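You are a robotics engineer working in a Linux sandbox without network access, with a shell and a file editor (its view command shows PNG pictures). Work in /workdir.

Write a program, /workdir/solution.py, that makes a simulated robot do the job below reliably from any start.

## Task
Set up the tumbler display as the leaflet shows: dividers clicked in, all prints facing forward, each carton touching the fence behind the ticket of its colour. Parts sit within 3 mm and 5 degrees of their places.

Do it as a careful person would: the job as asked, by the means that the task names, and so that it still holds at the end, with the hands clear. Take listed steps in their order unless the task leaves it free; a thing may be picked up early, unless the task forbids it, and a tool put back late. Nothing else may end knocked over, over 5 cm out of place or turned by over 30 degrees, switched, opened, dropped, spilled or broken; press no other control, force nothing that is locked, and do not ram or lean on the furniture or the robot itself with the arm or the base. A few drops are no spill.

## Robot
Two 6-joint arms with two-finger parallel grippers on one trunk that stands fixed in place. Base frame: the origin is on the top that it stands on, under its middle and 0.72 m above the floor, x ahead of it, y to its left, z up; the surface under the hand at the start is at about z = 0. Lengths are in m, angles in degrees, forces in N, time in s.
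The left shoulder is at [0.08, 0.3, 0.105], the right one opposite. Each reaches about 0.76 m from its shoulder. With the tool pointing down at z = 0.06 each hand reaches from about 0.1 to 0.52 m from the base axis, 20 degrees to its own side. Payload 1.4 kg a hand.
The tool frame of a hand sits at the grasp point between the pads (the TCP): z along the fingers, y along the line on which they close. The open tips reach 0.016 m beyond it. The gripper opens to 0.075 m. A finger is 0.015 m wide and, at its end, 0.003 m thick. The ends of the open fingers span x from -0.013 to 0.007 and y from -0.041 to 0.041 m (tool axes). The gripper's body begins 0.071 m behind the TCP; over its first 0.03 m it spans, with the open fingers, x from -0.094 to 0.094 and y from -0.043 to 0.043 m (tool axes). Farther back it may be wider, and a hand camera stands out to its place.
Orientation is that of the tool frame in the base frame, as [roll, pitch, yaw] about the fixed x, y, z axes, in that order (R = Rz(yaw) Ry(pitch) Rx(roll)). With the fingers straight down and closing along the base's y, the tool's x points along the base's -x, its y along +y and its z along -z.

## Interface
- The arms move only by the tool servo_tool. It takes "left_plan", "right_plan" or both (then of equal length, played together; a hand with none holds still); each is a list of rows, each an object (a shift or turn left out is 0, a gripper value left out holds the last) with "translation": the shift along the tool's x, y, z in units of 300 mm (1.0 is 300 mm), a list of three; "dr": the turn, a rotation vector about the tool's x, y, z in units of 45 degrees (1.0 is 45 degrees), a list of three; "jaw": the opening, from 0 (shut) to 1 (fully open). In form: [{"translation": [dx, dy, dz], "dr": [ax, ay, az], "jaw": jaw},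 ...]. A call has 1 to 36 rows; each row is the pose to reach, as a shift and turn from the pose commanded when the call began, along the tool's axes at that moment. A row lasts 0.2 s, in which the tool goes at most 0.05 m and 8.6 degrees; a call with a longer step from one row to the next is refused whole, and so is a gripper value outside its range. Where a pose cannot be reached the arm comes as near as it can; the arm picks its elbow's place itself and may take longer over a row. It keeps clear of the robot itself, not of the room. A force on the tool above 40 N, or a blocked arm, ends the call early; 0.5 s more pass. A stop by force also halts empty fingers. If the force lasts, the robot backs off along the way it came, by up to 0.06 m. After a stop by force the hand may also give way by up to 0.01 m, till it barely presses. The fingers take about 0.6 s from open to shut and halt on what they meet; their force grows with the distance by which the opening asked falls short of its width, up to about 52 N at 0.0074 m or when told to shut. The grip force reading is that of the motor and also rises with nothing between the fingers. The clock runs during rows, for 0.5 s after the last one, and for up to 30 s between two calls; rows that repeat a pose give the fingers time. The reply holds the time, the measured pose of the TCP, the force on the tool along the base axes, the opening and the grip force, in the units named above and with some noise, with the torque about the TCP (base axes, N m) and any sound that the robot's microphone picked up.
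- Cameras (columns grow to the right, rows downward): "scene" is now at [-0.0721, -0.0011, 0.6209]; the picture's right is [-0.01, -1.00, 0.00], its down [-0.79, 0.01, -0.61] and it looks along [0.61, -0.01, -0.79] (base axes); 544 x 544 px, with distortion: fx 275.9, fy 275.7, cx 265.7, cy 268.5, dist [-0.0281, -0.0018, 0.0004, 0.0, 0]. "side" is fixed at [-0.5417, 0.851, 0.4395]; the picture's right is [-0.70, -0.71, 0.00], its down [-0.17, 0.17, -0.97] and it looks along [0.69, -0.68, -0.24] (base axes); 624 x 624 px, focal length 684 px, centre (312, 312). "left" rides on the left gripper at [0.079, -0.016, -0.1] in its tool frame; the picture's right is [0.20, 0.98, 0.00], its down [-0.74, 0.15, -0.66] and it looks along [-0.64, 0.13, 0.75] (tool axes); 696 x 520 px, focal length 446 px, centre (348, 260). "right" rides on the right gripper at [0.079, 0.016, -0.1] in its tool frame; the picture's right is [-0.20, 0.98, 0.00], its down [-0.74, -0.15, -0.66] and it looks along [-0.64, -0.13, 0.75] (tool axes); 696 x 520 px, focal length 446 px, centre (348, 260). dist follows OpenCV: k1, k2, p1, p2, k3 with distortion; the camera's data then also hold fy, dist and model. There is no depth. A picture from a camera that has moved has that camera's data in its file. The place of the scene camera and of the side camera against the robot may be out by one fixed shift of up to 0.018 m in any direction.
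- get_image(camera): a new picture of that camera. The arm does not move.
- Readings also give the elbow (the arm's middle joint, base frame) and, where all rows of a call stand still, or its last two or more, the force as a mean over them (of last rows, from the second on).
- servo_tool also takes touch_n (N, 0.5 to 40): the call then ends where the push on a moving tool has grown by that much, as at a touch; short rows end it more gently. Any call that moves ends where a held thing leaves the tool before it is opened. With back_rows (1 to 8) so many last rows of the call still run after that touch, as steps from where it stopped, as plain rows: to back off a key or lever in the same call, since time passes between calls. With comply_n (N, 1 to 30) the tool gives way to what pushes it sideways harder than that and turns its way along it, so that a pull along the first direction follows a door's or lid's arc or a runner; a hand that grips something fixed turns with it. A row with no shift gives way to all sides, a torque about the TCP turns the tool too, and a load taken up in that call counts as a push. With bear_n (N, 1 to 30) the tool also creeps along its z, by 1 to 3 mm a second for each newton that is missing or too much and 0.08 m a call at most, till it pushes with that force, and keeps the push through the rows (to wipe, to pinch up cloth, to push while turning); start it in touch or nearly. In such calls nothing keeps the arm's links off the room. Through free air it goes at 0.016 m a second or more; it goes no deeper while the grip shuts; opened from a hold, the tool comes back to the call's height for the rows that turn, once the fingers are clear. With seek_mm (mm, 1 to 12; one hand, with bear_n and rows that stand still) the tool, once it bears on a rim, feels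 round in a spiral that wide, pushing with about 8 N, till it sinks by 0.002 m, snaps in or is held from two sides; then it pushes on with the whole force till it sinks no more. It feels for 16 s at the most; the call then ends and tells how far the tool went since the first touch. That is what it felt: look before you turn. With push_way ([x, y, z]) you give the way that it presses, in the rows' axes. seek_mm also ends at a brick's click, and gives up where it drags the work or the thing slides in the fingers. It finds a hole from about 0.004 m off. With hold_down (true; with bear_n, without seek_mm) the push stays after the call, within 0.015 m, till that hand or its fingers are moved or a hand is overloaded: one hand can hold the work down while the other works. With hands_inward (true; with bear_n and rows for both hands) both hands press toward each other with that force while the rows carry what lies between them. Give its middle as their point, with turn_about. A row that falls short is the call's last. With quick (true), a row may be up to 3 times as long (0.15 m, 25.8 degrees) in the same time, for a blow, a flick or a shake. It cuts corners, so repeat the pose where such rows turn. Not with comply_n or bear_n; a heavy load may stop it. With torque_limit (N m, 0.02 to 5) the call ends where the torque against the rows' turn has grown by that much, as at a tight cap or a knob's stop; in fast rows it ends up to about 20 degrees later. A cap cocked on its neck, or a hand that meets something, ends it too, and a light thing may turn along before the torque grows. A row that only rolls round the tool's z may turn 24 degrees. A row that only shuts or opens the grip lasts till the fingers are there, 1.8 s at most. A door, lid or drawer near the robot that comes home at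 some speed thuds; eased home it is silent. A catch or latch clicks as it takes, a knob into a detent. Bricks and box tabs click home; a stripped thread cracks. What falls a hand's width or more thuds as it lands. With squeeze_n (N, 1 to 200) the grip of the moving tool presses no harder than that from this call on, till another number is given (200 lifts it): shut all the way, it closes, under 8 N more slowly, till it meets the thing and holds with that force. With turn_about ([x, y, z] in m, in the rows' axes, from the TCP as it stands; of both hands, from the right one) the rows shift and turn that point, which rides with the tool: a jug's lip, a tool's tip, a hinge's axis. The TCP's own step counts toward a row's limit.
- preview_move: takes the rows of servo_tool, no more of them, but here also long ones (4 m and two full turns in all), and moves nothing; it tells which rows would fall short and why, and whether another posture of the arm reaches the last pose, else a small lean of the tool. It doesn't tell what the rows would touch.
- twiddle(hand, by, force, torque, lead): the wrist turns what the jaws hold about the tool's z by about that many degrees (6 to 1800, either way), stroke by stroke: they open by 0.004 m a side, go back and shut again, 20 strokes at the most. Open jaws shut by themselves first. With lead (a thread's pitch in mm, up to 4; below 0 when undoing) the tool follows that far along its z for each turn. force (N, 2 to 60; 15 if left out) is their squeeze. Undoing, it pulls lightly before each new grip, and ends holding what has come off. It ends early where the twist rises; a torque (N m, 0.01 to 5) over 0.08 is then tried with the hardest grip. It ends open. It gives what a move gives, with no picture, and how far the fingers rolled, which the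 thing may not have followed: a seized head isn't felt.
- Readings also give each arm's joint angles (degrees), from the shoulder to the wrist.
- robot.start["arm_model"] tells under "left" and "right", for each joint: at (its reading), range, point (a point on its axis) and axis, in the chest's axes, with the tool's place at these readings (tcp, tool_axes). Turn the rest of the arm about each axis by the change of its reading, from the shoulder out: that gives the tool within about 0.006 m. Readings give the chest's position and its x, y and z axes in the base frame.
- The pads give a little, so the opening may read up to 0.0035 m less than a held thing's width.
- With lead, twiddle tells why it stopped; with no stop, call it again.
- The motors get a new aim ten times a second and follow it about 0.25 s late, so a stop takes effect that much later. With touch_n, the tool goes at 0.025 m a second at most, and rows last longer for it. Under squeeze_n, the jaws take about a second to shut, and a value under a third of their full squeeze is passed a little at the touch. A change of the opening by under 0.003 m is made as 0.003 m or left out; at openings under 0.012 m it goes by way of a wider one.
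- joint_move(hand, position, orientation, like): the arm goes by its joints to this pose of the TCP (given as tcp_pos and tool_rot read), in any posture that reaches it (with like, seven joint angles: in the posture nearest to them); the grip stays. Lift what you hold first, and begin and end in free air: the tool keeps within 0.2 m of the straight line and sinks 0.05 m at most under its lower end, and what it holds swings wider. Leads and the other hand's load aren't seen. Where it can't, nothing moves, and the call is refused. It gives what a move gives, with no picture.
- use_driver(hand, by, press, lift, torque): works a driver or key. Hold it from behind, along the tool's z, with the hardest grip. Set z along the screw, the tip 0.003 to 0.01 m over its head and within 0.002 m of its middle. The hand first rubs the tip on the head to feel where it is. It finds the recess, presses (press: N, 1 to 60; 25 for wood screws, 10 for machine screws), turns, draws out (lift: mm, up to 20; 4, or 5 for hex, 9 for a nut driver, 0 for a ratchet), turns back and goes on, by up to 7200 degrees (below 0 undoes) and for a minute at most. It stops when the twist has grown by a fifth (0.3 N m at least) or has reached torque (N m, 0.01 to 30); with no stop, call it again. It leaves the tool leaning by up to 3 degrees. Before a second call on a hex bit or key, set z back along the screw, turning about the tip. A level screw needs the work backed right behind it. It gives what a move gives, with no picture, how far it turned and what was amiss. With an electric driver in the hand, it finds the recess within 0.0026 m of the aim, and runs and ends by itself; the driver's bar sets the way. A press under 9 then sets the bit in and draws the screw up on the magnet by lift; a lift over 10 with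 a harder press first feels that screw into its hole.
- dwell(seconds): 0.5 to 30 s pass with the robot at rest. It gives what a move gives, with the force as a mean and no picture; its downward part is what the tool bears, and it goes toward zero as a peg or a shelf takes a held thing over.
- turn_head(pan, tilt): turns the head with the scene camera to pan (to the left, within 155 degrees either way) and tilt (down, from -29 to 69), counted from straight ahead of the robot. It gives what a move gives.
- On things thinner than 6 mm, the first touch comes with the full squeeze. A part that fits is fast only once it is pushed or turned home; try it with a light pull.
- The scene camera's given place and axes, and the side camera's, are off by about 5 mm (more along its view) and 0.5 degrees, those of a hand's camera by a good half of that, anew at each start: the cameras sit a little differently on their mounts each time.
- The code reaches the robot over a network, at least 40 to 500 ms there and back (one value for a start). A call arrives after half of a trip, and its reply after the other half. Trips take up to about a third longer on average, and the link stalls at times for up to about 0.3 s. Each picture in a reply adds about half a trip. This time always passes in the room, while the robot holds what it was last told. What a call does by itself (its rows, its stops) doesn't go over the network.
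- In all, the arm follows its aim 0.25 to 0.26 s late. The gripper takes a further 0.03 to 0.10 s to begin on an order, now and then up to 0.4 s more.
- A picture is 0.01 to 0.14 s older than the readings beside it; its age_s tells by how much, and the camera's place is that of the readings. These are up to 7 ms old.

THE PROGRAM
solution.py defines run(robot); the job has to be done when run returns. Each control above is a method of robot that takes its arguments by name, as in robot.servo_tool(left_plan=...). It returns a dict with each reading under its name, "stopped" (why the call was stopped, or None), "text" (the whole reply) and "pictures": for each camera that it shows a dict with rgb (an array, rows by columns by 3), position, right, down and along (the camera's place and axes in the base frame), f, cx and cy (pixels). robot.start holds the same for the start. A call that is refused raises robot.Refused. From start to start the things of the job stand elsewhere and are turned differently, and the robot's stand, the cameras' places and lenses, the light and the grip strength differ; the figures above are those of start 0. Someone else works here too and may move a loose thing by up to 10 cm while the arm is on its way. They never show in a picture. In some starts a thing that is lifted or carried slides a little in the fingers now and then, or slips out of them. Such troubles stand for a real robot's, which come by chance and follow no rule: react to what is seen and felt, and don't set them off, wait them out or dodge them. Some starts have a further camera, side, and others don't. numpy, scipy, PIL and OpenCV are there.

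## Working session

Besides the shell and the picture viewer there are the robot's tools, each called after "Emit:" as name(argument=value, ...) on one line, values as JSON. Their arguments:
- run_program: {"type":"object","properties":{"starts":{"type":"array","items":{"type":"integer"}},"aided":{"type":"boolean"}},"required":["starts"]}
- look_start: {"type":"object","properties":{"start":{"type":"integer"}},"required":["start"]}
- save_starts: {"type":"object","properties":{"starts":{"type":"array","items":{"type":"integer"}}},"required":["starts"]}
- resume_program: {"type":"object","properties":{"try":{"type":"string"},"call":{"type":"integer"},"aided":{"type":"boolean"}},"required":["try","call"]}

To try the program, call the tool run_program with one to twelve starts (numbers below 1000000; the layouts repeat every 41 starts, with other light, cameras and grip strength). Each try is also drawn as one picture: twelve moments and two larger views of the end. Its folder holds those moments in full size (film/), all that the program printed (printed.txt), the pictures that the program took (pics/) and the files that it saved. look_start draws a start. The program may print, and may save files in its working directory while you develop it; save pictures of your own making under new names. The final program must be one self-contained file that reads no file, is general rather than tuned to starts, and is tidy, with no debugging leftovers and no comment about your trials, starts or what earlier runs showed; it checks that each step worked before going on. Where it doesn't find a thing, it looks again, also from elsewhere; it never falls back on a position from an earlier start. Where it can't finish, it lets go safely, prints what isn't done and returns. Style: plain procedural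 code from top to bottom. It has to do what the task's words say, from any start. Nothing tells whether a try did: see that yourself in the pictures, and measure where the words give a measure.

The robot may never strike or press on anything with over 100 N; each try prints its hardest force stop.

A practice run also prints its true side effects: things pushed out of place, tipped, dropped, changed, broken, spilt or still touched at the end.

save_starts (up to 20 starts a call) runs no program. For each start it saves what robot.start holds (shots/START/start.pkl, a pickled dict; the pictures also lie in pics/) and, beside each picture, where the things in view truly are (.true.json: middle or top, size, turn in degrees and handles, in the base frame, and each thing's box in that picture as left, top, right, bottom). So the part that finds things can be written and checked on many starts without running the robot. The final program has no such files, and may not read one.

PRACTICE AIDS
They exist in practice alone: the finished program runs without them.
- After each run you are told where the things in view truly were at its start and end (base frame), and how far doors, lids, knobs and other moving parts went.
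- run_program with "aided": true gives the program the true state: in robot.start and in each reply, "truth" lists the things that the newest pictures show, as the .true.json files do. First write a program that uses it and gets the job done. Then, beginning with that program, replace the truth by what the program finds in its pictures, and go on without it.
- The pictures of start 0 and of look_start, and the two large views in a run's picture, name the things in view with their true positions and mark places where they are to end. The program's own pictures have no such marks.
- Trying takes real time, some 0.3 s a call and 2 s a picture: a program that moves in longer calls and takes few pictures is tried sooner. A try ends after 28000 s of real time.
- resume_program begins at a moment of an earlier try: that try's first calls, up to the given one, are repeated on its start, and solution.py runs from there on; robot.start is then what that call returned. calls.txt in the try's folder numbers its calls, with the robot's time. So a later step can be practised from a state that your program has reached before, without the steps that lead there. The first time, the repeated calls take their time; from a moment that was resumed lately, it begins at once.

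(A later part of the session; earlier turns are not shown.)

```bash
cd /workdir; cat src/c_vision.py src/d_belief.py src/f_looking.py
```

```text
# ---------------------------------------------------------------- fitting shapes to pictures

WAYS = 8
FINGER_PARTS = [[(5, 0, 16), (6.3, 3, 16), (-7, 0, 16), (-7, 3, 16), (6.3, 7.5, -11), (6.3, 0, -11), (-29, 0, -11)],
                [(6.3, 7.5, -11), (6.3, 0, -11), (-29, 0, -11), (6.5, 29, -62), (6.5, 0, -62), (-70, 0, -62)]]


def make_view(picture):
    """Prepares a picture: straightened, with the distance to the nearest edge of each direction
    and with the depth up to which each pixel has a free view."""
    rgb = np.ascontiguousarray(picture['rgb'], np.uint8)
    K = np.array([[picture['f'], 0, picture['cx']], [0, picture.get('fy', picture['f']), picture['cy']], [0, 0, 1]])
    clear = np.zeros(rgb.shape[:2], np.uint8)
    clear[4:-4, 4:-4] = 1
    if picture.get('dist') is not None:
        rgb, clear = (cv2.undistort(a, K, np.array(picture['dist'], float)) for a in (rgb, clear))
    smooth = cv2.GaussianBlur(rgb.astype(np.float32), (0, 0), 0.8)
    tone = np.sqrt(smooth + 12) * 0.2
    gx, gy = cv2.Sobel(tone, -1, 1, 0) / 4, cv2.Sobel(tone, -1, 0, 1) / 4
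    best = (gx * gx + gy * gy).argmax(2)[..., None]
    gx, gy = (np.take_along_axis(g, best, 2)[..., 0] for g in (gx, gy))
    weak = max(0.03, 3.5 * np.median(np.hypot(gx, gy)))
    edge = cv2.Canny((gx * 4000).astype(np.int16), (gy * 4000).astype(np.int16), weak * 4000, weak * 6500,
                     L2gradient=True) > 0
    way = np.arctan2(gy, gx) * WAYS / np.pi
    far = [cv2.distanceTransform((~(edge & (np.abs((way - k + WAYS / 2) % WAYS - WAYS / 2) < 0.85))).astype(np.uint8),
                                 cv2.DIST_L2, 3) for k in range(WAYS)]
    T = pose(np.c_[picture['right'], picture['down'], picture['along']], picture['position'])
    return {'rgb': smooth, 'tone': tone, 'far': np.stack(far), 'weak': weak, 'K': K, 'T': T,
            'free': clear * np.float32(9)}


def project(view, points):
    """Pixels of points that are given in the camera's frame."""
    return points[..., :2] / np.maximum(points[..., 2:], 0.005) * np.diag(view['K'])[:2] + view['K'][:2, 2]


def pixel(image, uv):
    """The image's values at these pixels; the border stands for what lies outside."""
    u = np.clip(np.rint(uv[..., 0]), 0, image.shape[1] - 1).astype(int)
    v = np.clip(np.rint(uv[..., 1]), 0, image.shape[0] - 1).astype(int)
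    return image[v, u]


def mask_fingers(view, mount, width):
    mask = np.zeros(view['free'].shape, np.uint8)
    for part in FINGER_PARTS:
        for side in (-1, 1):
            corners = (np.array(part) * MM + (0, width / 2, 0)) * (1, side, 1)
            cv2.fillConvexPoly(mask, cv2.convexHull(project(view, carry(inv(mount), corners)).astype(np.int32)), 1)
    mask[455:] = 1
    view['free'][cv2.dilate(mask, np.ones((9, 9))) > 0] = 0


def mask_balls(view, centres, radii):
    """Marks what lies behind these balls (in the camera's frame) as hidden."""
    depth = np.full_like(view['free'], 9)
    for k in np.argsort(-centres[:, 2]):
        if centres[k, 2] > 0.5 * norm(centres[k]):
            size = view['K'][0, 0] * (radii[k] + 0.004) * norm(centres[k]) / centres[k, 2] ** 2
            cv2.circle(depth, project(view, centres[k]).astype(int).tolist(), int(size) + 1, centres[k, 2], -1)
    view['free'] = np.minimum(view['free'], depth)


def hidden(points, eye, boxes):
    """Which of the points the boxes hide from the eye."""
    out = np.zeros(len(points), bool)
    for to_box, half in boxes:
        p = carry(to_box, points)
        ray = carry(to_box, eye[None]) - p + 1e-12
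        a, b = (0.0001 - half - p) / ray, (half - 0.0001 - p) / ray
        enter, leave = np.minimum(a, b).max(1), np.maximum(a, b).min(1)
        out |= (enter < leave) & (leave > 0) & (enter < 1)
    return out


def small_moves(v):
    """Poses for many shifts v[:, :3] and rotation vectors v[:, 3:]."""
    T = shift(*v[:, :3].T)
    T[:, :3, :3] = Rotation.from_rotvec(v[:, 3:]).as_matrix()
    return T


def in_sight(view, model, T, boxes):
    """The model's points that the camera can see with the thing at T, in its frame: which, where, and normals."""
    points = carry(T, model['points'])
    uv = project(view, points)
    along = project(view, points + model['ways'] @ T[:3, :3].T * MM) - uv
    normals = along[:, ::-1] * (1, -1) / (norm(along, axis=1)[:, None] + 1e-9)
    seen = (points[:, 2] > 0.02) & (points[:, 2] < pixel(view['free'], uv))
    seen &= norm(along, axis=1) * points[:, 2] > 0.135 * MM * view['K'][0, 0]
    seen[seen] = ~hidden(model['points'][seen], inv(T)[:3, 3], boxes)
    return np.flatnonzero(seen), uv[seen], normals[seen]


def edge_offsets(view, uv, normals, dark, reach):
    """How far along its normal each point lies from an edge in the picture, and whether there is one."""
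    steps = np.arange(-reach - 1.5, reach + 1.6, 0.5)
    at = (uv[:, None] + steps[:, None] * normals[:, None]).astype(np.float32)
    side = (normals[:, None, ::-1] * (1.2, -1.2)).astype(np.float32)
    line = sum(cv2.remap(view['tone'], at + k * side, None, cv2.INTER_LINEAR, borderMode=cv2.BORDER_REPLICATE)
               for k in (-1, 0, 1)) / 3
    change = line[:, 4:] - line[:, :-4]
    strength = np.where(dark[:, None], -change.mean(2), np.sqrt((change ** 2).mean(2)))
    steps, mid = steps[3:-3], strength[:, 1:-1]
    peak = (mid >= strength[:, :-2]) & (mid > strength[:, 2:]) & (mid > 0.6 * view['weak'])
    k = (peak * np.sqrt(np.abs(mid)) * np.exp(-(steps / reach) ** 2)).argmax(1)
    rows = np.arange(len(k))
    a, b, c = strength[rows, k], strength[rows, k + 1], strength[rows, k + 2]
    return steps[k] + np.clip(0.25 * (a - c) / (a - 2 * b + c - 1e-9), -0.5, 0.5), peak[rows, k]


def refine(view, model, T, spread, z, boxes):
    """Draws the model onto the edges near it. The pose is T moved by spread @ z, with z of unit variance."""
    info, share, count = np.eye(len(z)), 0.0, 0
    for reach in (5, 3.5, 2.5, 2):
        now = T @ nudge(spread @ z)
        k, uv, normals = in_sight(view, model, now, boxes)
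        if len(k) < 8:
            return z, info, 0.0, 0
        offsets, found = edge_offsets(view, uv, normals, model['dark'][k], reach)
        tries = T @ small_moves((z + 0.001 * np.eye(len(z))) @ spread.T)
        J = ((project(view, carry(tries, model['points'][k])) - uv) * normals).sum(2).T / 0.001
        step = np.zeros(len(z))
        for _ in range(4):
            miss = offsets - J @ step
            weight = found / (1 + (miss * 4 / reach) ** 2) / (1 + len(k) / 150)
            info = np.eye(len(z)) + J.T @ (J * weight[:, None])
            step = np.linalg.solve(info, J.T @ (weight * offsets) - z)
        z = z + step
        share, count = np.mean(found * np.exp(-(offsets - J @ step) ** 2 / 2)), len(k)
    return z, info, share, count


def fit(view, model, T, spread, boxes):
    """Finds a thing near the pose T in the camera's frame; the columns of spread are its likely errors.
    The boxes, in the thing's frame, may hide it. Gives z, its information, the share of the
    edge points that were found and their number."""
    n = spread.shape[1]
    k, uv, normals = in_sight(view, model, T, boxes)
    if len(k) < 8:
        return np.zeros(n), np.eye(n), 0.0, 0
    some = RANDOM.permutation(len(k))[:160]
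    points = model['points'][k[some]].astype(np.float32)
    ways = np.rint(np.arctan2(normals[some, 1], normals[some, 0]) * WAYS / np.pi).astype(int) % WAYS
    J = (project(view, carry(T @ small_moves(0.01 * spread.T), points)) - uv[some]).reshape(n, -1) / 0.01
    sizes, axes = np.linalg.eigh(J @ J.T / len(some))
    sizes = np.sqrt(np.maximum(sizes, 1e-9))
    axes, sizes = axes[:, sizes > 0.5], sizes[sizes > 0.5]
    rows, columns = view['free'].shape
    caution = 0.003 + 0.35 / len(k)
    far = np.where(view['free'] > carry(T, points)[:, 2].mean(), view['far'], -1).reshape(-1, columns)
    Z, blur = np.zeros((1, len(sizes))), max(sizes.max(initial=0), 2.0)
    scatter, many = np.full(len(sizes), 1.3), 3000 if blur > 8 else 600
    while blur > 2:
        blur = max(min(blur * 0.5, 16), 2)
        Z = np.vstack([Z, Z[RANDOM.integers(len(Z), size=many)] + RANDOM.normal(size=(many, len(sizes))) * scatter])
        at = project(view, carry((T @ small_moves(Z @ (spread @ axes).T)).astype(np.float32), points))
        at[..., 1] = np.clip(at[..., 1], 0, rows - 1) + ways * rows
        distance = pixel(far, at)
        score = np.where(distance < 0, 0.3, np.maximum(0, 1 - distance / (2 * blur))).mean(1) - caution * (Z * Z).sum(1)
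        order = np.argsort(-score)[:300]
        kept = []
        for i in order:
            if len(kept) < 12 and all(norm((Z[i] - Z[j]) * sizes) > blur for j in kept):
                kept.append(i)
        Z, scatter, many = Z[kept], np.minimum(0.55 * blur / sizes, 0.7), 1200
    fits = [refine(view, model, T, spread, axes @ z, boxes) for z in Z[:4]]
    return max(fits, key=lambda f: f[2] * min(1, f[3] / len(k)) ** 0.5 - caution * f[0] @ f[0])


def finger_shape(hand, width):
    """The edges of the two fingers that stand out against the room in the hand's camera, in the tool's frame."""
    edges = []
    for side in (-1, 1):
        lines = [((6.1, 3.4, 12.5), (6.3, 7, -8)), ((6.3, 8.9, -14.5), (6.5, 19, -39))]
        if side * SIDE[hand] * 0.01625 < width / 2 - 0.004:
            lines += [((2.8, 0, 16.1), (-4.9, 0, 16)), ((-9.7, 0.1, 12.5), (-38.9, 1.1, -23.2))]
        for k, line in enumerate(lines):
            line = (np.array(line) + (0, width / 2 / MM, 0)) * (1, side, 1)
            edges.append(line[::side if k > 1 else -side])
    return shape([], [], 1.5, edges)

# ---------------------------------------------------------------- what is known of the room
# A Kalman filter holds the errors of the arms' joints and the poses of the cameras and the things.
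# Each thing rides on another ('on'): on the table (None), a rack, the deck or a hand.

THINGS = {}
ARMS = {}
WORLD = {'robot': None, 'errors': np.zeros((0, 0)), 'unknown': [], 'stuck': []}
JOINT_ERRORS = np.array([0.8, 0.7, 1.2, 1.6, 1.4, 2.6]) * DEG
JOINT_DRIFT = np.array([0.2, 0.2, 0.25, 0.35, 0.35, 0.35]) * DEG
TOOL_DRIFT = 3.5 * MM
# Usual doubts, in mm along and degrees about the three axes.
IN_HAND = (1.0, 0.3, 1.0, 0.3, 1.0, 0.3)
SLID = (8, 0.3, 10, 0.5, 7, 0.5)
ON_TABLE = (2, 2, 0, 0, 0, 1.5)
IN_SLOT = (0.5, 0.5, 0.5, 2.5, 0.5, 0.3)
# Mass (kg) and its middle for the links, by the frame that they ride in; how far each joint bends for a N m.
MASSES = {1: (1.5, (0, 0, 0.13)), 2: (1.0, (-0.02, 0, 0.13)), 3: (0.45, (-0.04, 0, 0.04)), 5: (0.9, (0, 0, 0.05))}
FLEX = np.array([0.05, 0.06, 0.2, 0.3, 0.5, 0.5]) * DEG


def new_slot():
    WORLD['errors'] = np.pad(WORLD['errors'], (0, 6))
    return slice(len(WORLD['errors']) - 6, len(WORLD['errors']))


def doubt(name, sizes):
    """Adds to the uncertainty of a thing: mm along and degrees about its own axes."""
    slot = THINGS[name]['slot']
    WORLD['errors'][slot, slot] += np.diag((np.array(sizes) * np.repeat([MM, DEG], 3)) ** 2)


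def set_thing(name, on, at, sizes, **more):
    """Puts a thing at a pose on another, with this uncertainty."""
    if name not in THINGS:
        THINGS[name] = {'slot': new_slot(), 'shape': None, 'kind': None}
    THINGS[name].update(on=on, at=at, **more)
    WORLD['errors'][THINGS[name]['slot']] = WORLD['errors'][:, THINGS[name]['slot']] = 0
    doubt(name, sizes)


def displace(name, v, sizes):
    """Allows for a thing having been moved by about v, along and about its own axes."""
    THINGS[name]['at'] = THINGS[name]['at'] @ nudge(v)
    doubt(name, sizes)


def sag(hand, q):
    """How far the joints bend, unseen by their motors, under the arm's weight."""
    frames, J = joint_frames(hand, q), jacobian(hand, q)
    torque = np.zeros(np.shape(q))
    for k, (mass, middle) in MASSES.items():
        lever = carry(frames[k], np.array([middle])) - frames[6][..., None, :3, 3]
        rise = J[..., 2, :] + J[..., 3, :] * lever[..., 1] - J[..., 4, :] * lever[..., 0]
        torque -= 9.81 * mass * rise * (np.arange(6) <= k)
    return FLEX * torque


def true_angles(hand):
    return ARMS[hand]['q'] + ARMS[hand]['bias'] + sag(hand, ARMS[hand]['q'])


def motor_angles(hand, q):
    return q - ARMS[hand]['bias'] - sag(hand, q)


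def pose_of(name):
    if name is None:
        return np.eye(4)
    if name in HANDS:
        return fk(name, true_angles(name))
    return pose_of(THINGS[name]['on']) @ THINGS[name]['at']


def outward(T):
    """Turns small shifts and turns in the frame T into those of the outer frame."""
    R = T[:3, :3]
    return np.block([[R, np.cross(T[:3, 3], R.T).T], [np.zeros((3, 3)), R]])


def errors_of(name):
    """How each error in the filter shifts and turns a thing, in the base frame."""
    if name is None:
        return np.zeros((6, len(WORLD['errors'])))
    if name in HANDS:
        A = errors_of(None)
        A[:, ARMS[name]['slot']] = outward(shift(*pose_of(name)[:3, 3])) @ jacobian(name, true_angles(name))
        return A
    A = errors_of(THINGS[name]['on'])
    A[:, THINGS[name]['slot']] = outward(pose_of(name))
    return A


def boxes_of(names):
    return [box(pose_of(name), *part) for name in names if THINGS[name]['shape']
            for part in THINGS[name]['shape']['blocks']]


def riders_of(name):
    return [part for part, thing in THINGS.items() if thing['on'] == name and thing['kind']]


def slid(name, sizes):
    """Allows for a held part having moved between the pads, by mm and degrees along the tool's axes."""
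    A, slot = outward(inv(THINGS[name]['at'])), THINGS[name]['slot']
    WORLD['errors'][slot, slot] += A @ np.diag((np.array(sizes) * np.repeat([MM, DEG], 3)) ** 2) @ A.T


def locate(view, name, widely=True):
    """Looks for a thing in a view, near where it should be, and learns from it. Tells whether it is there.
    A held part counts as having slid if it fits clearly better that way."""
    camera, here = view['camera'], pose_of(name)
    T = inv(pose_of(camera)) @ here
    A = outward(inv(here)) @ (errors_of(name) - errors_of(camera))
    boxes = [(to_box @ here, half) for to_box, half in boxes_of(THINGS)]
    model = joined([(THINGS[name]['shape'], np.eye(4))]
                   + [(THINGS[part]['shape'], THINGS[part]['at']) for part in riders_of(name) if name != 'deck'])
    fits = []
    for sliding in (False, True):
        P = WORLD['errors'].copy()
        spread = np.linalg.cholesky(A @ P @ A.T + np.diag(np.repeat([0.05 * MM, 0.03 * DEG], 3) ** 2))
        z, info, share, seen = fit(view, model, T, spread, boxes) if widely else refine(view, model, T, spread, np.zeros(6), boxes)
        fits.append((share - (0.003 + 0.35 / (seen + 8)) * z @ z - sliding * (0.04 + 7 / (seen + 1)), P, spread, z, info, share, seen))
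        if sliding or THINGS[name]['on'] not in HANDS or not THINGS[name]['kind'] or fits[0][0] > 0.88:
            break
        slid(name, SLID)
    _, P, spread, z, info, share, seen = max(fits, key=lambda f: f[0])
    found = (share - 0.45) * seen ** 0.5 >= 1.6 and seen >= 18 and z @ z < 40
    WORLD['errors'] = fits[0][1]
    DEV.located(view, name + '~' * (P is not fits[0][1]), model, T, T @ nudge(spread @ z), boxes, share, seen, z, found)  #D
    if found:
        gain = P @ A.T @ inv(spread).T
        for _ in range(2):
            left = twist(inv(T) @ (T @ nudge(spread @ z))) - twist(inv(T) @ inv(pose_of(camera)) @ pose_of(name))
            change = gain @ np.linalg.solve(spread, left)
            for thing in THINGS.values():
                thing['at'] = thing['at'] @ nudge(change[thing['slot']])
            for arm in ARMS.values():
                arm['bias'] = arm['bias'] + change[arm['slot']]
        WORLD['errors'] = P - gain @ (np.eye(6) - inv(info)) @ gain.T
    return found


def take_view(eye):
    """A picture from the scene camera or from a hand's. The joints' errors drift as an arm moves."""
    view = make_view(WORLD['robot'].get_image(camera=eye)['pictures'][eye])
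    view['camera'], view['bare'] = eye + ' camera', view['free'].copy()
    if eye in HANDS:
        ARMS[eye]['q'] = angles_near(eye, view['T'] @ inv(camera_mount(eye)), ARMS[eye]['q'])
        mask_fingers(view, THINGS[view['camera']]['at'], ARMS[eye]['width'])
    else:
        THINGS['head']['at'] = view['T']
    for hand, arm in ARMS.items():
        moved = norm(arm['q'] - arm['seen']) / DEG
        J = jacobian(hand, arm['q'])
        spread = np.c_[np.diag(JOINT_DRIFT), np.linalg.solve(J.T @ J + 1e-4 * np.eye(6), J[:3].T) * TOOL_DRIFT * min(1, moved / 30)]
        WORLD['errors'][arm['slot'], arm['slot']] += spread @ spread.T * (0.15 * (moved > 0.2) + min(1, moved / 30))
        arm['seen'] = arm['q']
        if hand != eye:
            centres, radii = arm_balls(hand, true_angles(hand), hand_balls(hand, arm['width']))
            mask_balls(view, carry(inv(pose_of(view['camera'])), centres), radii)
    return view
# ---------------------------------------------------------------- looking at things


def look(eyes, *names):
    """Looks for these things with these cameras, the best view of each first; gives those that were found."""
    views, found = [take_view(eye) for eye in eyes], set()
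    for name in names:
        for view in sorted(views, key=lambda view: blur(view, pose_of(view['camera']), name, boxes_of(THINGS))):
            if locate(view, name):
                found.add(name)
                if 'votes' in THINGS[name]:
                    read_print(view, name)
    return found


def blur(view, camera, name, boxes, balls=None):
    """About how many mm a thing's pose stays in doubt after a picture from a camera at this pose."""
    here, model = pose_of(name), THINGS[name]['shape']
    T = inv(camera) @ here
    some = {key: model[key][::1 + len(model['points']) // 300] for key in ('points', 'ways')}
    k, uv, normals = in_sight(view, some, T, [(to_box @ here, half) for to_box, half in boxes])
    points = carry(T, some['points'][k])
    if balls is not None:
        centres, rays = carry(inv(camera), balls[0]), points / norm(points, axis=1)[:, None]
        along = np.clip(rays @ centres.T, 0, norm(points, axis=1)[:, None])
        free = (norm(along[..., None] * rays[:, None] - centres, axis=-1) > balls[1] + 0.005).all(1)
        points, normals = points[free], normals[free]
    a = np.c_[normals, -(normals * points[:, :2]).sum(1) / points[:, 2]] * view['K'][0, 0] / points[:, 2:] * MM
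    J = np.c_[a, np.cross(points - T[:3, 3], a) / 0.06]
    return np.trace(inv(J.T @ J / (1 + len(J) / 150) + np.eye(6) / 100)) ** 0.5 + 0.2 * len(some['points']) / (len(J) + 5)


def watch(hand, *names, faces=False):
    """Takes a hand to where its camera has a good, safe view of these things, and with faces of the front or
    the back of the first. Tells whether there is such a place."""
    target = carry(pose_of(names[0]), THINGS[names[0]]['shape']['points']).mean(0)[None]
    q = RANDOM.uniform(LOW + 10 * DEG, HIGH - 10 * DEG, (100000, 6))
    q[:, 0] = np.arctan2(*(target[0] - BASE[hand])[1::-1]) + RANDOM.uniform(-1, 1, len(q))
    q[:, 3] = np.clip(RANDOM.uniform(90, 210, len(q)) * DEG - q[:, 1] - q[:, 2], LOW[3] + 0.15, HIGH[3] - 0.15)
    cameras = fk(hand, q) @ camera_mount(hand)
    x, y, z = carry(inv(cameras), target)[:, 0].T
    facing = np.abs((cameras[:, :3, 3] - target) @ pose_of(names[0])[:3, 1]) >= 0.5 * z * faces
    q = q[facing & (np.abs(x) < 0.45 * z) & (np.abs(y + 0.2 * z) < 0.3 * z) & (z > 0.16) & (z < 0.55)][:4000]
    room = clearance(hand, q, hand_balls(hand, OPENING), obstacles() + boxes_of(riders_of(other(hand))))
    room *= gap(*arm_balls(hand, q, hand_balls(hand, OPENING)), arm_boxes(other(hand), true_angles(other(hand)))) > 0.06
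    q = q[room > max(0.012, min(0.04, 0.7 * room.max(initial=0)))][:200]
    view = {'K': ARMS[hand]['K'], 'free': np.pad(np.full((480, 656), 9.0), 20)}
    mask_fingers(view, camera_mount(hand), OPENING)
    balls = arm_balls(other(hand), true_angles(other(hand)), hand_balls(other(hand), ARMS[other(hand)]['width']))
    boxes = [b for b in boxes_of(THINGS) if gap(target[None], 0, [b]) < 0.2]
    costs = [sum(blur(view, camera, name, boxes, balls) for name in names) for camera in fk(hand, q) @ camera_mount(hand)]
    costs += 0.15 * norm(q - true_angles(hand), axis=1)
    DEV.say('    watch', hand, names, len(q), g(np.sort(costs)[:3], 2))  #D
    if len(q):
        travel(hand, q[np.argmin(costs)], OPENING)
    return len(q) > 0
```

```bash
cd /workdir; sed -n 1388,1423p runs/028_start212/out.txt | cut -c1-160; sed -n 793,807p runs/028_start212/out.txt | cut -c1-160; cat dev/mv2.py; ls runs/028_start212 | grep -v '^v[0-9]'; ls runs/028_start212/pics | tail -4
```

```text
    v331 left  deck MISS 0.63/75 z=0.8 [-0.3 -0.0 0.7 | 0.1 -0.0 0.1]
    v331 left  ticket 2 ok 0.94/40 z=1.2 [-1.3 -0.3 0.3 | -0.9 -0.0 0.1]
  lean [-0.9]
  TRUE ticket 2 in deck [-67.5 -74.6 26.0] believed [-66.4 -74.8 26.1] tilt 1 yaw 0 [0.007, 0.045]
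    watch left ('ticket 2', 'deck') 200 [6.90 7.03 7.06]
    travel left 0 gap [13 33 51 38 47] [13.2] [-0 5 121 65 68 50]
  MOVED ('yellow price ticket', -2) [-67.5 -74.6 1.0] -> [-67.1 -73.6 5.0] v 331
    v332 left  deck ok 0.76/99 z=1.9 [4.7 -5.5 3.5 | -0.3 -0.3 -0.1]
    v332 left  ticket 2 ok 0.91/71 z=2.3 [-2.1 1.9 -0.9 | -1.6 -0.2 -0.2]
    v332 left  yellow carton ok 0.89/124 z=3.5 [-1.3 2.4 -1.3 | -0.1 0.0 0.0]
    v332 left  pink carton ok 0.85/104 z=3.0 [-0.4 0.7 -0.3 | -0.1 0.0 0.2]
    v332 left  blue carton ok 0.81/39 z=0.7 [-0.0 -0.0 -0.1 | 0.0 0.0 0.0]
    v332 left  ticket 1 MISS 0.00/0 z=0.0 [0.0 0.0 0.0 | 0.0 -0.0 -0.0]
    v332 left  ticket 3 ok 0.85/43 z=1.7 [-0.2 0.1 -0.2 | 0.1 -0.0 -0.1]
  seat ticket 2 [-0.1 -0.0 1.1 | 0.7 0.0 0.0]
  TRUE ticket 2 in deck [-67.1 -73.6 26.0] believed [-66.1 -75.2 27.1] tilt 5 yaw 0 [0.007, 0.045]
    v333 left  deck ok 0.73/104 z=0.4 [0.0 0.1 0.0 | 0.1 -0.0 0.0]
    v333 left  ticket 2 ok 0.96/71 z=1.3 [0.0 0.0 0.7 | -1.3 0.0 0.0]
  lean [-1.3]
  TRUE ticket 2 in deck [-67.1 -73.6 26.0] believed [-66.0 -74.5 26.6] tilt 5 yaw 0 [0.007, 0.045]
    watch left ('ticket 3', 'deck') 200 [6.27 6.76 7.08]
    travel left 0 gap [51 48 47 46 46] [45.4] [-46 -24 130 47 4 36]
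    v334 left  deck ok 0.75/199 z=0.9 [-0.9 3.1 1.8 | 0.5 0.1 0.2]
    v334 left  ticket 3 ok 0.96/57 z=1.1 [-0.7 -0.1 1.4 | 2.4 -0.1 -0.1]
    v334 left  yellow carton ok 0.89/100 z=0.7 [-0.1 0.2 -0.1 | 0.2 -0.1 -0.0]
    v334 left  pink carton ok 0.88/120 z=1.9 [0.1 0.1 0.3 | 0.4 0.0 0.0]
    v334 left  blue carton ok 0.84/59 z=0.8 [0.0 0.0 0.1 | 0.1 0.0 0.0]
    v334 left  ticket 1 ok 0.83/71 z=0.6 [0.0 0.1 0.1 | 0.4 0.0 0.0]
    v334 left  ticket 2 ok 0.86/71 z=2.4 [-0.1 -0.0 -0.1 | -2.0 0.0 0.1]
  seat ticket 3 [-0.7 -0.2 1.6 | 2.3 -0.1 -0.0]
  TRUE ticket 3 in deck [-1.2 -74.5 26.0] believed [-0.7 -75.9 27.6] tilt 0 yaw 0 [0.007, 0.045]
    v335 left  deck ok 0.72/200 z=0.8 [0.1 0.1 -0.0 | -0.0 -0.0 -0.0]
    v335 left  ticket 3 ok 0.92/57 z=0.9 [-0.4 -0.0 0.4 | 0.0 -0.0 -0.0]
  lean [0.0]
  TRUE ticket 3 in deck [-1.2 -74.5 26.0] believed [-0.4 -75.0 26.4] tilt 0 yaw 0 [0.007, 0.045]
REVIEW ticket []
    watch right ('ticket 2', 'deck') 200 [21.86 25.68 31.87]
    travel right 1 gap [2 75 79 51 95] [1.8] [12 18 68 79 -59 63]
  MOVED ('yellow price ticket', -2) [-67.0 -75.9 6.0] -> [-67.1 -73.6 5.0] v 218
    v219 right deck MISS 0.56/153 z=1.8 [-5.1 -5.5 1.9 | -0.4 0.6 0.2]
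    v219 right ticket 2 ok 0.97/23 z=0.7 [-2.4 1.2 -0.6 | 0.3 0.9 -0.0]
    v219 right yellow carton ok 0.86/223 z=2.9 [-0.6 -6.1 7.1 | -0.8 0.9 0.2]
    v219 right pink carton ok 0.90/173 z=1.6 [0.1 -0.0 0.3 | -0.3 0.1 0.1]
    v219 right blue carton ok 0.95/101 z=1.8 [0.2 -0.2 0.4 | -0.2 0.0 -0.0]
  seat ticket 2 [-0.5 0.1 -0.7 | -1.0 0.4 0.0]
  TRUE ticket 2 in deck [-67.1 -73.6 26.0] believed [-66.4 -74.6 25.3] tilt 5 yaw 0 [0.007, 0.045]
    v220 right deck MISS 0.54/161 z=0.8 [-0.1 -0.2 -0.0 | -0.1 0.0 0.0]
    v220 right ticket 2 ok 0.87/23 z=0.5 [-0.4 0.0 0.0 | -0.4 -0.0 -0.0]
  lean [-0.4]
  TRUE ticket 2 in deck [-67.1 -73.6 26.0] believed [-66.3 -74.9 26.0] tilt 5 yaw 0 [0.007, 0.045]
DONE ticket 2 [-0.3 0.0 0.0 | -0.4 -0.0 -0.0]
import sys,cv2,numpy as np
# usage: mv2.py RUN:n[:x0,y0,x1,y1] ...
ims=[]
for a in sys.argv[1:]:
    p=a.split(':'); i=cv2.imread(f'/workdir/runs/{p[0]}/v{int(p[1]):03d}.jpg')
    if len(p)>2: x0,y0,x1,y1=map(int,p[2].split(',')); i=i[y0:y1,x0:x1]
    s=min(520/i.shape[0],696/i.shape[1]); i=cv2.resize(i,None,fx=s,fy=s,interpolation=cv2.INTER_CUBIC)
    o=np.zeros((520,696,3),'u1'); o[:i.shape[0],:i.shape[1]]=i[:520,:696]; ims.append(o)
c=1 if len(ims)==1 else 2 if len(ims)<=4 else 3
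while len(ims)%c: ims.append(ims[0]*0)
im=np.vstack([np.hstack(ims[i:i+c]) for i in range(0,len(ims),c)])
if im.shape[1]>1600: im=cv2.resize(im,None,fx=1600/im.shape[1],fy=1600/im.shape[1],interpolation=cv2.INTER_AREA)
cv2.imwrite('/workdir/pics/a.png',im)
calls.txt
film
film.png
log.pkl
out.txt
pics
printed.txt
solution.py
trouble1.pkl
trouble2.pkl
993_left.json
993_left.png
994_right.json
994_right.png
```

```bash
cd /workdir; python3 dev/mv2.py 028_start212:331 028_start212:333 028_start212:220 028_start212:335
```

```text
(no output)
```

View /workdir/pics/a.png

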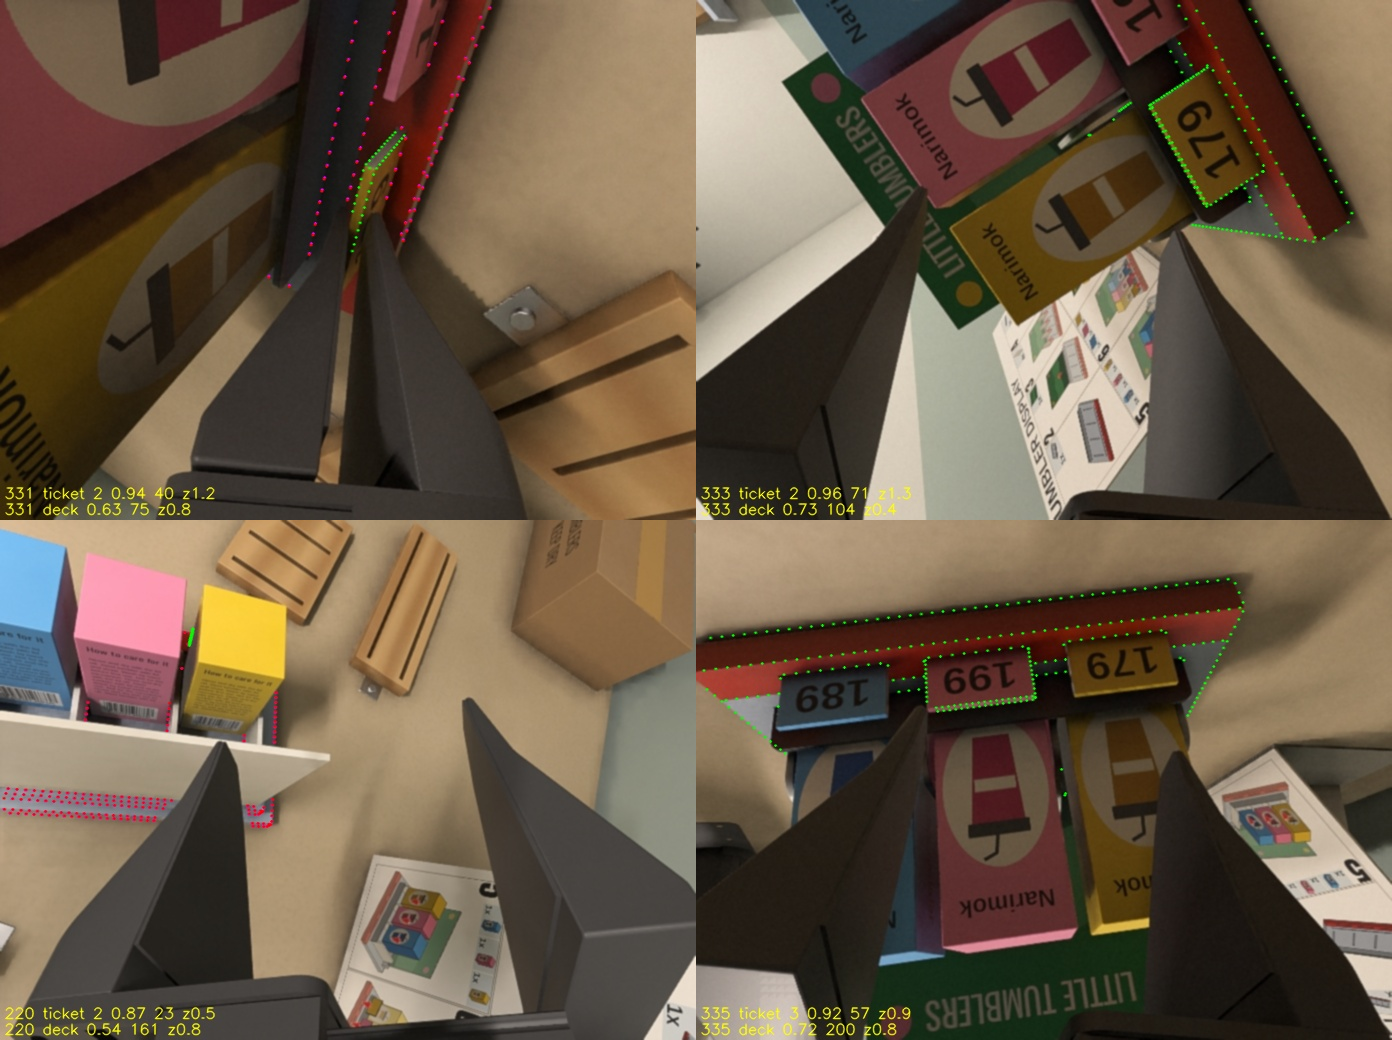

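```bash
cd /workdir; sed -n 883,945p runs/028_start212/out.txt | cut -c1-150 | grep -v trail; cat src/l_survey.py | sed -n 95,140p; sed -n 60,184p src/a_geometry.py
```

```text
PLAN ticket 1 66 0.5607539772089538 right [0.0 0.0 35.4 | -178.5 0.0 23.5]
    travel left 0 gap [42 90 121 120 52] [41.7] [25 -30 72 48 0 0]
    travel right 0 gap [53 120 122 120 17] [17.1] [18 -13 126 61 -14 -70]
    v238 right ticket rack ok 0.84/161 z=0.6 [-1.3 1.4 2.7 | -0.1 -0.4 0.2]
    v238 right ticket 1 ok 0.94/71 z=0.4 [0.1 -0.1 -0.0 | -0.3 0.0 -0.1]
    v239 right ticket rack ok 0.84/160 z=0.5 [-0.1 0.2 0.4 | 0.1 -0.1 0.0]
    v239 right ticket 1 ok 0.93/71 z=0.3 [0.0 0.0 0.1 | 0.0 -0.0 -0.0]
  gripped 0.0022 [3.5 0.3 1.5 | -0.5 0.3 0.1]
    v240 right ticket 1 ok 0.84/44 z=1.4 [1.0 -0.3 -2.5 | -0.3 0.2 -0.1]
  ways [-0.4 -6.4] -1 -1 [2.4 3.5]
    travel right 1 gap [18 83 125 80 18] [18.4] [74 41 59 89 16 53]
    watch left ('ticket 1', 'deck') 0 []
    v241 right deck ok 0.79/167 z=1.3 [2.3 3.5 -2.3 | 0.6 -0.3 -0.2]
    v242 scene deck ok 0.61/219 z=0.1 [0.0 0.0 -0.0 | 0.0 0.0 0.0]
    v243 right ticket 1 ok 0.92/42 z=1.6 [-0.7 0.5 0.7 | 0.3 0.3 -0.1]
    v244 scene ticket 1 ok 0.74/50 z=0.9 [1.1 -0.2 1.2 | -0.0 -0.2 -0.1]
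  offset [0.9 2.7 44.0 | 16.1 -6.4 -0.9] sd [0.9 0.2 1.2 | 0.4 1.5 0.4] [array([ 0.1, -4.8, -0.5])]
  TRUE ticket 1 in deck [63.2 -79.0 70.0] believed [64.6 -78.3 71.7] tilt 18 yaw -2 [0.05, 0.091]
    v245 right deck ok 0.78/143 z=0.7 [-0.9 0.2 0.2 | 0.1 0.1 0.0]
    v246 scene deck ok 0.61/184 z=0.1 [0.0 0.0 -0.0 | -0.0 0.0 0.0]
    v247 right ticket 1 ok 0.92/41 z=0.6 [-0.5 -0.0 0.2 | -0.0 0.0 0.2]
    v248 scene ticket 1 ok 0.73/53 z=0.5 [0.4 -0.1 0.3 | 0.0 0.0 -0.1]
  offset [6.2 5.8 18.6 | 17.3 -7.3 -0.8] sd [0.8 0.2 1.0 | 0.4 1.5 0.4] [array([1.1, 2.2, 0.3])]
  TRUE ticket 1 in deck [67.9 -75.5 44.0] believed [69.6 -75.5 46.5] tilt 20 yaw -2 [0.023, 0.066]
    settle [0.3 -2.2 -0.9] [0.00 0.00 0.00 0.00 0.00 0.00]
    settle [0.4 -1.9 -1.1] [0.06 0.25 -0.60 0.27 -0.05 0.25]
    settle [-1.0 -2.8 -1.5] [0.12 0.54 -0.80 0.64 -0.09 0.36]
    settle [1.2 0.5 0.1] [0.18 0.39 -0.80 0.32 0.05 0.24]
    settle [-0.0 -0.1 -1.5] [0.24 0.22 -0.51 0.19 -0.02 0.20]
  feel [0 0 -1] from [5.1 3.1 16.5] to [6.3 3.6 12.5] held 5
  feel [0 -1 0] from [6.5 2.6 11.9] to [5.2 0.8 8.0] held 6
  feel [-1 0 0] from [5.2 0.8 8.0] to [-1.4 1.5 7.7] held 9
  felt [0.5 1.3 -3.0] top [6.3 3.6 1.5] True
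  level [-2.1 -2.5 7.1 | 16.2 0.3 -0.1]
    settle [-1.0 3.2 -0.2] [0.23 0.05 -0.51 0.22 -0.05 0.23]
    settle [-1.1 3.0 -0.2] [0.20 0.11 -0.45 0.63 0.29 0.16]
    settle [-0.8 2.9 -0.5] [0.17 0.29 -0.58 0.80 0.65 0.20]
    settle [-1.0 2.9 -0.6] [0.15 0.42 -0.69 0.80 0.80 0.06]
    settle [-0.6 2.8 -0.6] [0.08 0.52 -0.77 0.80 0.80 -0.00]
    v249 right deck ok 0.66/105 z=2.0 [-1.6 2.5 0.8 | 0.4 0.1 -0.2]
    v249 right ticket 1 ok 0.78/28 z=1.6 [-0.6 -0.3 0.0 | 4.8 -0.0 -0.1]
  lean [4.8]
  TRUE ticket 1 in deck [64.3 -76.2 26.0] believed [65.5 -76.9 25.9] tilt 5 yaw 0 [0.007, 0.045]
    settle [-3.7 5.1 -0.9] [0.04 0.64 -0.80 0.80 0.80 0.04]
    settle [-3.4 4.9 -0.9] [-0.21 0.80 -0.80 0.80 0.80 -0.13]
    settle [-3.3 4.7 -0.9] [-0.40 0.80 -0.75 0.80 0.80 -0.25]
    settle [-2.9 4.5 -1.1] [-0.55 0.80 -0.80 0.80 0.80 -0.34]
    settle [-2.9 4.5 -1.0] [-0.61 0.80 -0.80 0.80 0.80 -0.33]
    v250 right deck ok 0.69/113 z=0.7 [0.5 0.4 -0.2 | 0.1 -0.1 -0.1]
    v250 right ticket 1 ok 0.82/28 z=1.9 [-1.0 -0.3 0.5 | 2.2 -0.1 -0.2]
  lean [2.3]
  TRUE ticket 1 in deck [64.7 -75.3 26.0] believed [65.0 -76.0 26.3] tilt 3 yaw 0 [0.007, 0.045]
  stopped: None ["right hand out of reach, approached as far as the arm can: row 1 (row 1: the arm can't take that pose from this posture; short by 0.
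    watch right ('ticket 1', 'deck') 148 [15.44 15.50 15.65]
    travel right 1 gap [2 37 58 32 44] [1.9] [71 -22 104 79 4 7]
  MOVED ('little tumbler carton', 0) [-0.8 -22.5 0.0] -> [0.2 -17.5 0.0] v 250
  MOVED ('little tumbler carton', 2) [65.1 -23.3 0.0] -> [64.4 -12.1 0.0] v 250
    v251 right deck ok 0.69/310 z=2.5 [-1.1 -7.2 8.0 | -1.1 0.4 0.3]
    v251 right ticket 1 MISS 0.00/0 z=0.0 [0.0 0.0 -0.0 | 0.0 -0.0 -0.0]
    v251 right yellow carton ok 0.91/104 z=2.6 [-0.7 0.3 0.4 | -0.4 0.2 -0.1]
        WORLD['unknown'] = [box(shift(0.65), (1000, 2000, max(STANDING[name] for name in missing()) / MM))]
        for hand in nearer_first(table[k]):
            if not riders_of(hand) and watch(hand, 'spot'):
                view = take_view(hand)
                for name in sorted(set(STANDING) & set(THINGS), key=lambda name: name in missing()):
                    if THINGS[name]['on'] is None and locate(view, name):
                        THINGS[name]['lost'] = False
                for name in missing():
                    find(view, name)
                park(hand)
                break
        WORLD['unknown'] = []
    if 'leaflet stand' in THINGS:
        THINGS['leaflet stand']['lost'] = False
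    for name in set(missing()) - {'leaflet stand'}:
        raise Trouble(f'the {name} is nowhere to be seen')


def inspect(name, hands, faces=False):
    """Takes a close look at a thing with the first of these hands that can. Tells whether it was seen."""
    for hand in hands:
        if not riders_of(hand):
            park(other(hand))
            base = THINGS[name]['on']
            if watch(hand, name, *[base] * bool(base), faces=faces):
                parts = [part for part in riders_of(base or name) if 'votes' in THINGS[part] and part != name]
                return name in look([hand], *[base] * bool(base), name, *parts)
    return False


def get_to_know():
    """Looks closely at all things of the job, for their exact places, their colours and their fronts."""
    survey()
    for hand in HANDS:
        inspect('deck', [hand])
    for name in ('divider rack', 'header rack', 'ticket rack'):
        hands = nearer_first(pose_of(name)[:3, 3])
        if not inspect(name, hands, name == 'ticket rack'):
            inspect(name, hands[::-1])
    tickets = list(RACKS['ticket rack'])
    for name in tickets * 2:
        if not face_front(name) or THINGS[name]['paints'].max() < 0.5:
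            inspect(name, nearer_first(pose_of(name)[:3, 3]), True)
    for name, colour in zip(tickets, linear_sum_assignment([-THINGS[name]['paints'] for name in tickets])[1]):
        THINGS[name]['colour'] = list(LANES)[colour]
        DEV.say('  ticket', name, THINGS[name]['colour'], g(THINGS[name]['paints']), g(THINGS[name]['votes'], 2))  #D


def yaw_of(T):
    return np.arctan2(T[..., 1, 0], T[..., 0, 0])


def wrap(angle):
    return (angle + np.pi) % (2 * np.pi) - np.pi


# ---------------------------------------------------------------- the arms

HANDS = ('left', 'right')
SIDE = {'left': -1, 'right': 1}
BASE = {'left': np.array([0.06, 0.3, 0.105]), 'right': np.array([0.06, -0.3, 0.105])}
SHOULDER, UPPER, FORE, WRIST, BEND = 0.02, 0.264, 0.25224, 0.0745, 0.24005
TOOL = np.array([0.044, 0.0, 0.1657])
LOW = np.array([-148, -88, 22, -88, -80, -118]) * DEG
HIGH = np.array([148, 118, 175, 88, 80, 118]) * DEG
OPENING = 0.075


def joint_frames(hand, q):
    """The frame after each of the six joints, and then the tool."""
    q = np.moveaxis(np.asarray(q, float), -1, 0)
    frames = [shift(*BASE[hand]) @ turn(2, q[0])]
    frames.append(frames[-1] @ shift(SHOULDER) @ turn(1, q[1]))
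    frames.append(frames[-1] @ shift(z=UPPER) @ turn(1, q[2] - BEND))
    frames.append(frames[-1] @ shift(z=FORE) @ turn(1, q[3] + BEND))
    frames.append(frames[-1] @ shift(z=WRIST) @ turn(0, q[4]))
    frames.append(frames[-1] @ turn(2, q[5]))
    return frames + [frames[-1] @ shift(*TOOL)]


def fk(hand, q):
    return joint_frames(hand, q)[6]


def ik(hand, T):
    """Joint angles for tool poses. A pose out of reach gives an elbow beyond its limit."""
    R = T[..., :3, :3]
    w = T[..., :3, 3] - R @ TOOL - BASE[hand]
    pan = np.arctan2(w[..., 1], w[..., 0])
    M = turn(2, -pan)[..., :3, :3] @ R
    pitch = np.arctan2(M[..., 0, 2], M[..., 2, 2]) % (2 * np.pi)
    r = np.hypot(w[..., 0], w[..., 1]) - SHOULDER - WRIST * np.sin(pitch)
    z = w[..., 2] - WRIST * np.cos(pitch)
    elbow = np.arccos(np.clip((r * r + z * z - UPPER ** 2 - FORE ** 2) / (2 * UPPER * FORE), -1, 1))
    lift = np.arctan2(r, z) - np.arctan2(FORE * np.sin(elbow), UPPER + FORE * np.cos(elbow))
    return np.stack([pan, lift, elbow + BEND, pitch - lift - elbow - BEND,
                     -np.arcsin(np.clip(M[..., 1, 2], -1, 1)), np.arctan2(M[..., 1, 0], M[..., 1, 1])], -1)


def jacobian(hand, q):
    """Shift and turn of the tool, along the base axes, for a turn of each joint."""
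    frames = joint_frames(hand, q)
    axes = np.stack([F[..., :3, k] for F, k in zip(frames, (2, 1, 1, 1, 0, 2))], -2)
    levers = frames[6][..., None, :3, 3] - np.stack([F[..., :3, 3] for F in frames[:6]], -2)
    return np.swapaxes(np.concatenate([np.cross(axes, levers), axes], -1), -1, -2)


def angles_near(hand, T, q):
    """The joint angles for the tool pose T that lie next to q."""
    weight = np.repeat([1, 0.1], 3)
    for _ in range(2):
        now = fk(hand, q)
        miss = np.r_[T[:3, 3] - now[:3, 3], twist(T @ inv(now))[3:]] * weight
        J = jacobian(hand, q) * weight[:, None]
        q = q + np.linalg.solve(J.T @ J + 1e-5 * np.eye(6), J.T @ miss)
    return q


def slack(q):
    """Degrees that are left to the nearest joint limit."""
    return np.minimum(q - LOW, HIGH - q).min(-1) / DEG


def camera_mount(hand):
    s = SIDE[hand]
    R = [[-0.2029 * s, -0.7386, -0.6429], [0.9792, -0.153 * s, -0.1332 * s], [0, -0.6565, 0.7543]]
    return pose(R, (0.0787, 0.01625 * s, -0.1))


# Balls (x, y, z, radius in mm) that cover the links, by the frame that they ride in.
LINK_BALLS = {1: [(0, 0, 70, 48), (0, 0, 130, 48), (0, 0, 190, 48), (0, 0, 264, 62)],
              2: [(-40, 0, 50, 50), (-32, 0, 105, 40), (-22, 0, 155, 40), (-11, 0, 205, 40), (0, 0, 252, 48)],
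              3: [(-50, 0, 74, 38), (-72, 0, 74, 36), (-45, 0, 30, 30)]}
FINGER_BALLS = [(1, 0, 11, 5), (1, 1, 0, 6), (-8, 1, 0, 5), (0, 2, -15, 8), (-16, 2, -15, 8), (-27, 1, -16, 5),
                (-3, 6, -32, 11), (-27, 6, -32, 11), (-40, 2, -31, 6), (-6, 11, -52, 14), (-30, 11, -52, 14), (-48, 11, -55, 14)]
FINGERS = 2 * len(FINGER_BALLS)


def hand_balls(hand, width):
    s = SIDE[hand]
    balls = [(x, k * (y + width / 2 / MM), z, r) for x, y, z, r in FINGER_BALLS for k in (-1, 1)]
    balls += [(x, y, -81, 21) for x in (-11, -44, -77) for y in (-28, 0, 28)]
    balls += [(-85, y, -80, 12) for y in (-35, -12, 12, 35)] + [(-44, 0, z, 32) for z in (-115, -145, -175, -195)]
    balls += [(88, 18 * s, -113, 21), (58, 14 * s, -117, 12), (34, 10 * s, -119, 12), (8, 6 * s, -120, 12)]
    return np.array(balls) * MM


def arm_balls(hand, q, at_tool):
    """Centres and radii of the balls of a whole arm, with the given ones at its tool."""
    frames = joint_frames(hand, q)
    parts = [(frames[k], np.array(b) * MM) for k, b in LINK_BALLS.items()] + [(frames[6], at_tool)]
    return np.concatenate([carry(T, b[:, :3]) for T, b in parts], -2), np.concatenate([b[:, 3] for _, b in parts])


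def box(T, size, at=(0, 0, 0)):
    """A box of a size in mm that stands on the point `at` (mm) of the frame T."""
    half = np.array(size) * MM / 2
    return inv(T @ shift(*np.array(at) * MM) @ shift(z=half[2])), half


def gap(centres, radii, boxes):
    """The least distance between each set of balls and the boxes."""
    points = np.ascontiguousarray(centres.reshape(-1, 3).T, np.float32)
    least = np.ones(points.shape[1], np.float32)
    for to_box, half in boxes:
        to_box = to_box.astype(np.float32)
        d = np.abs(to_box[:3, :3] @ points + to_box[:3, 3:]) - half[:, None].astype(np.float32)
        out = np.maximum(d, 0)
        least = np.minimum(least, np.sqrt((out * out).sum(0)) + np.minimum(d.max(0), 0))
    return (least.reshape(centres.shape[:-1]) - radii).min(-1)
```

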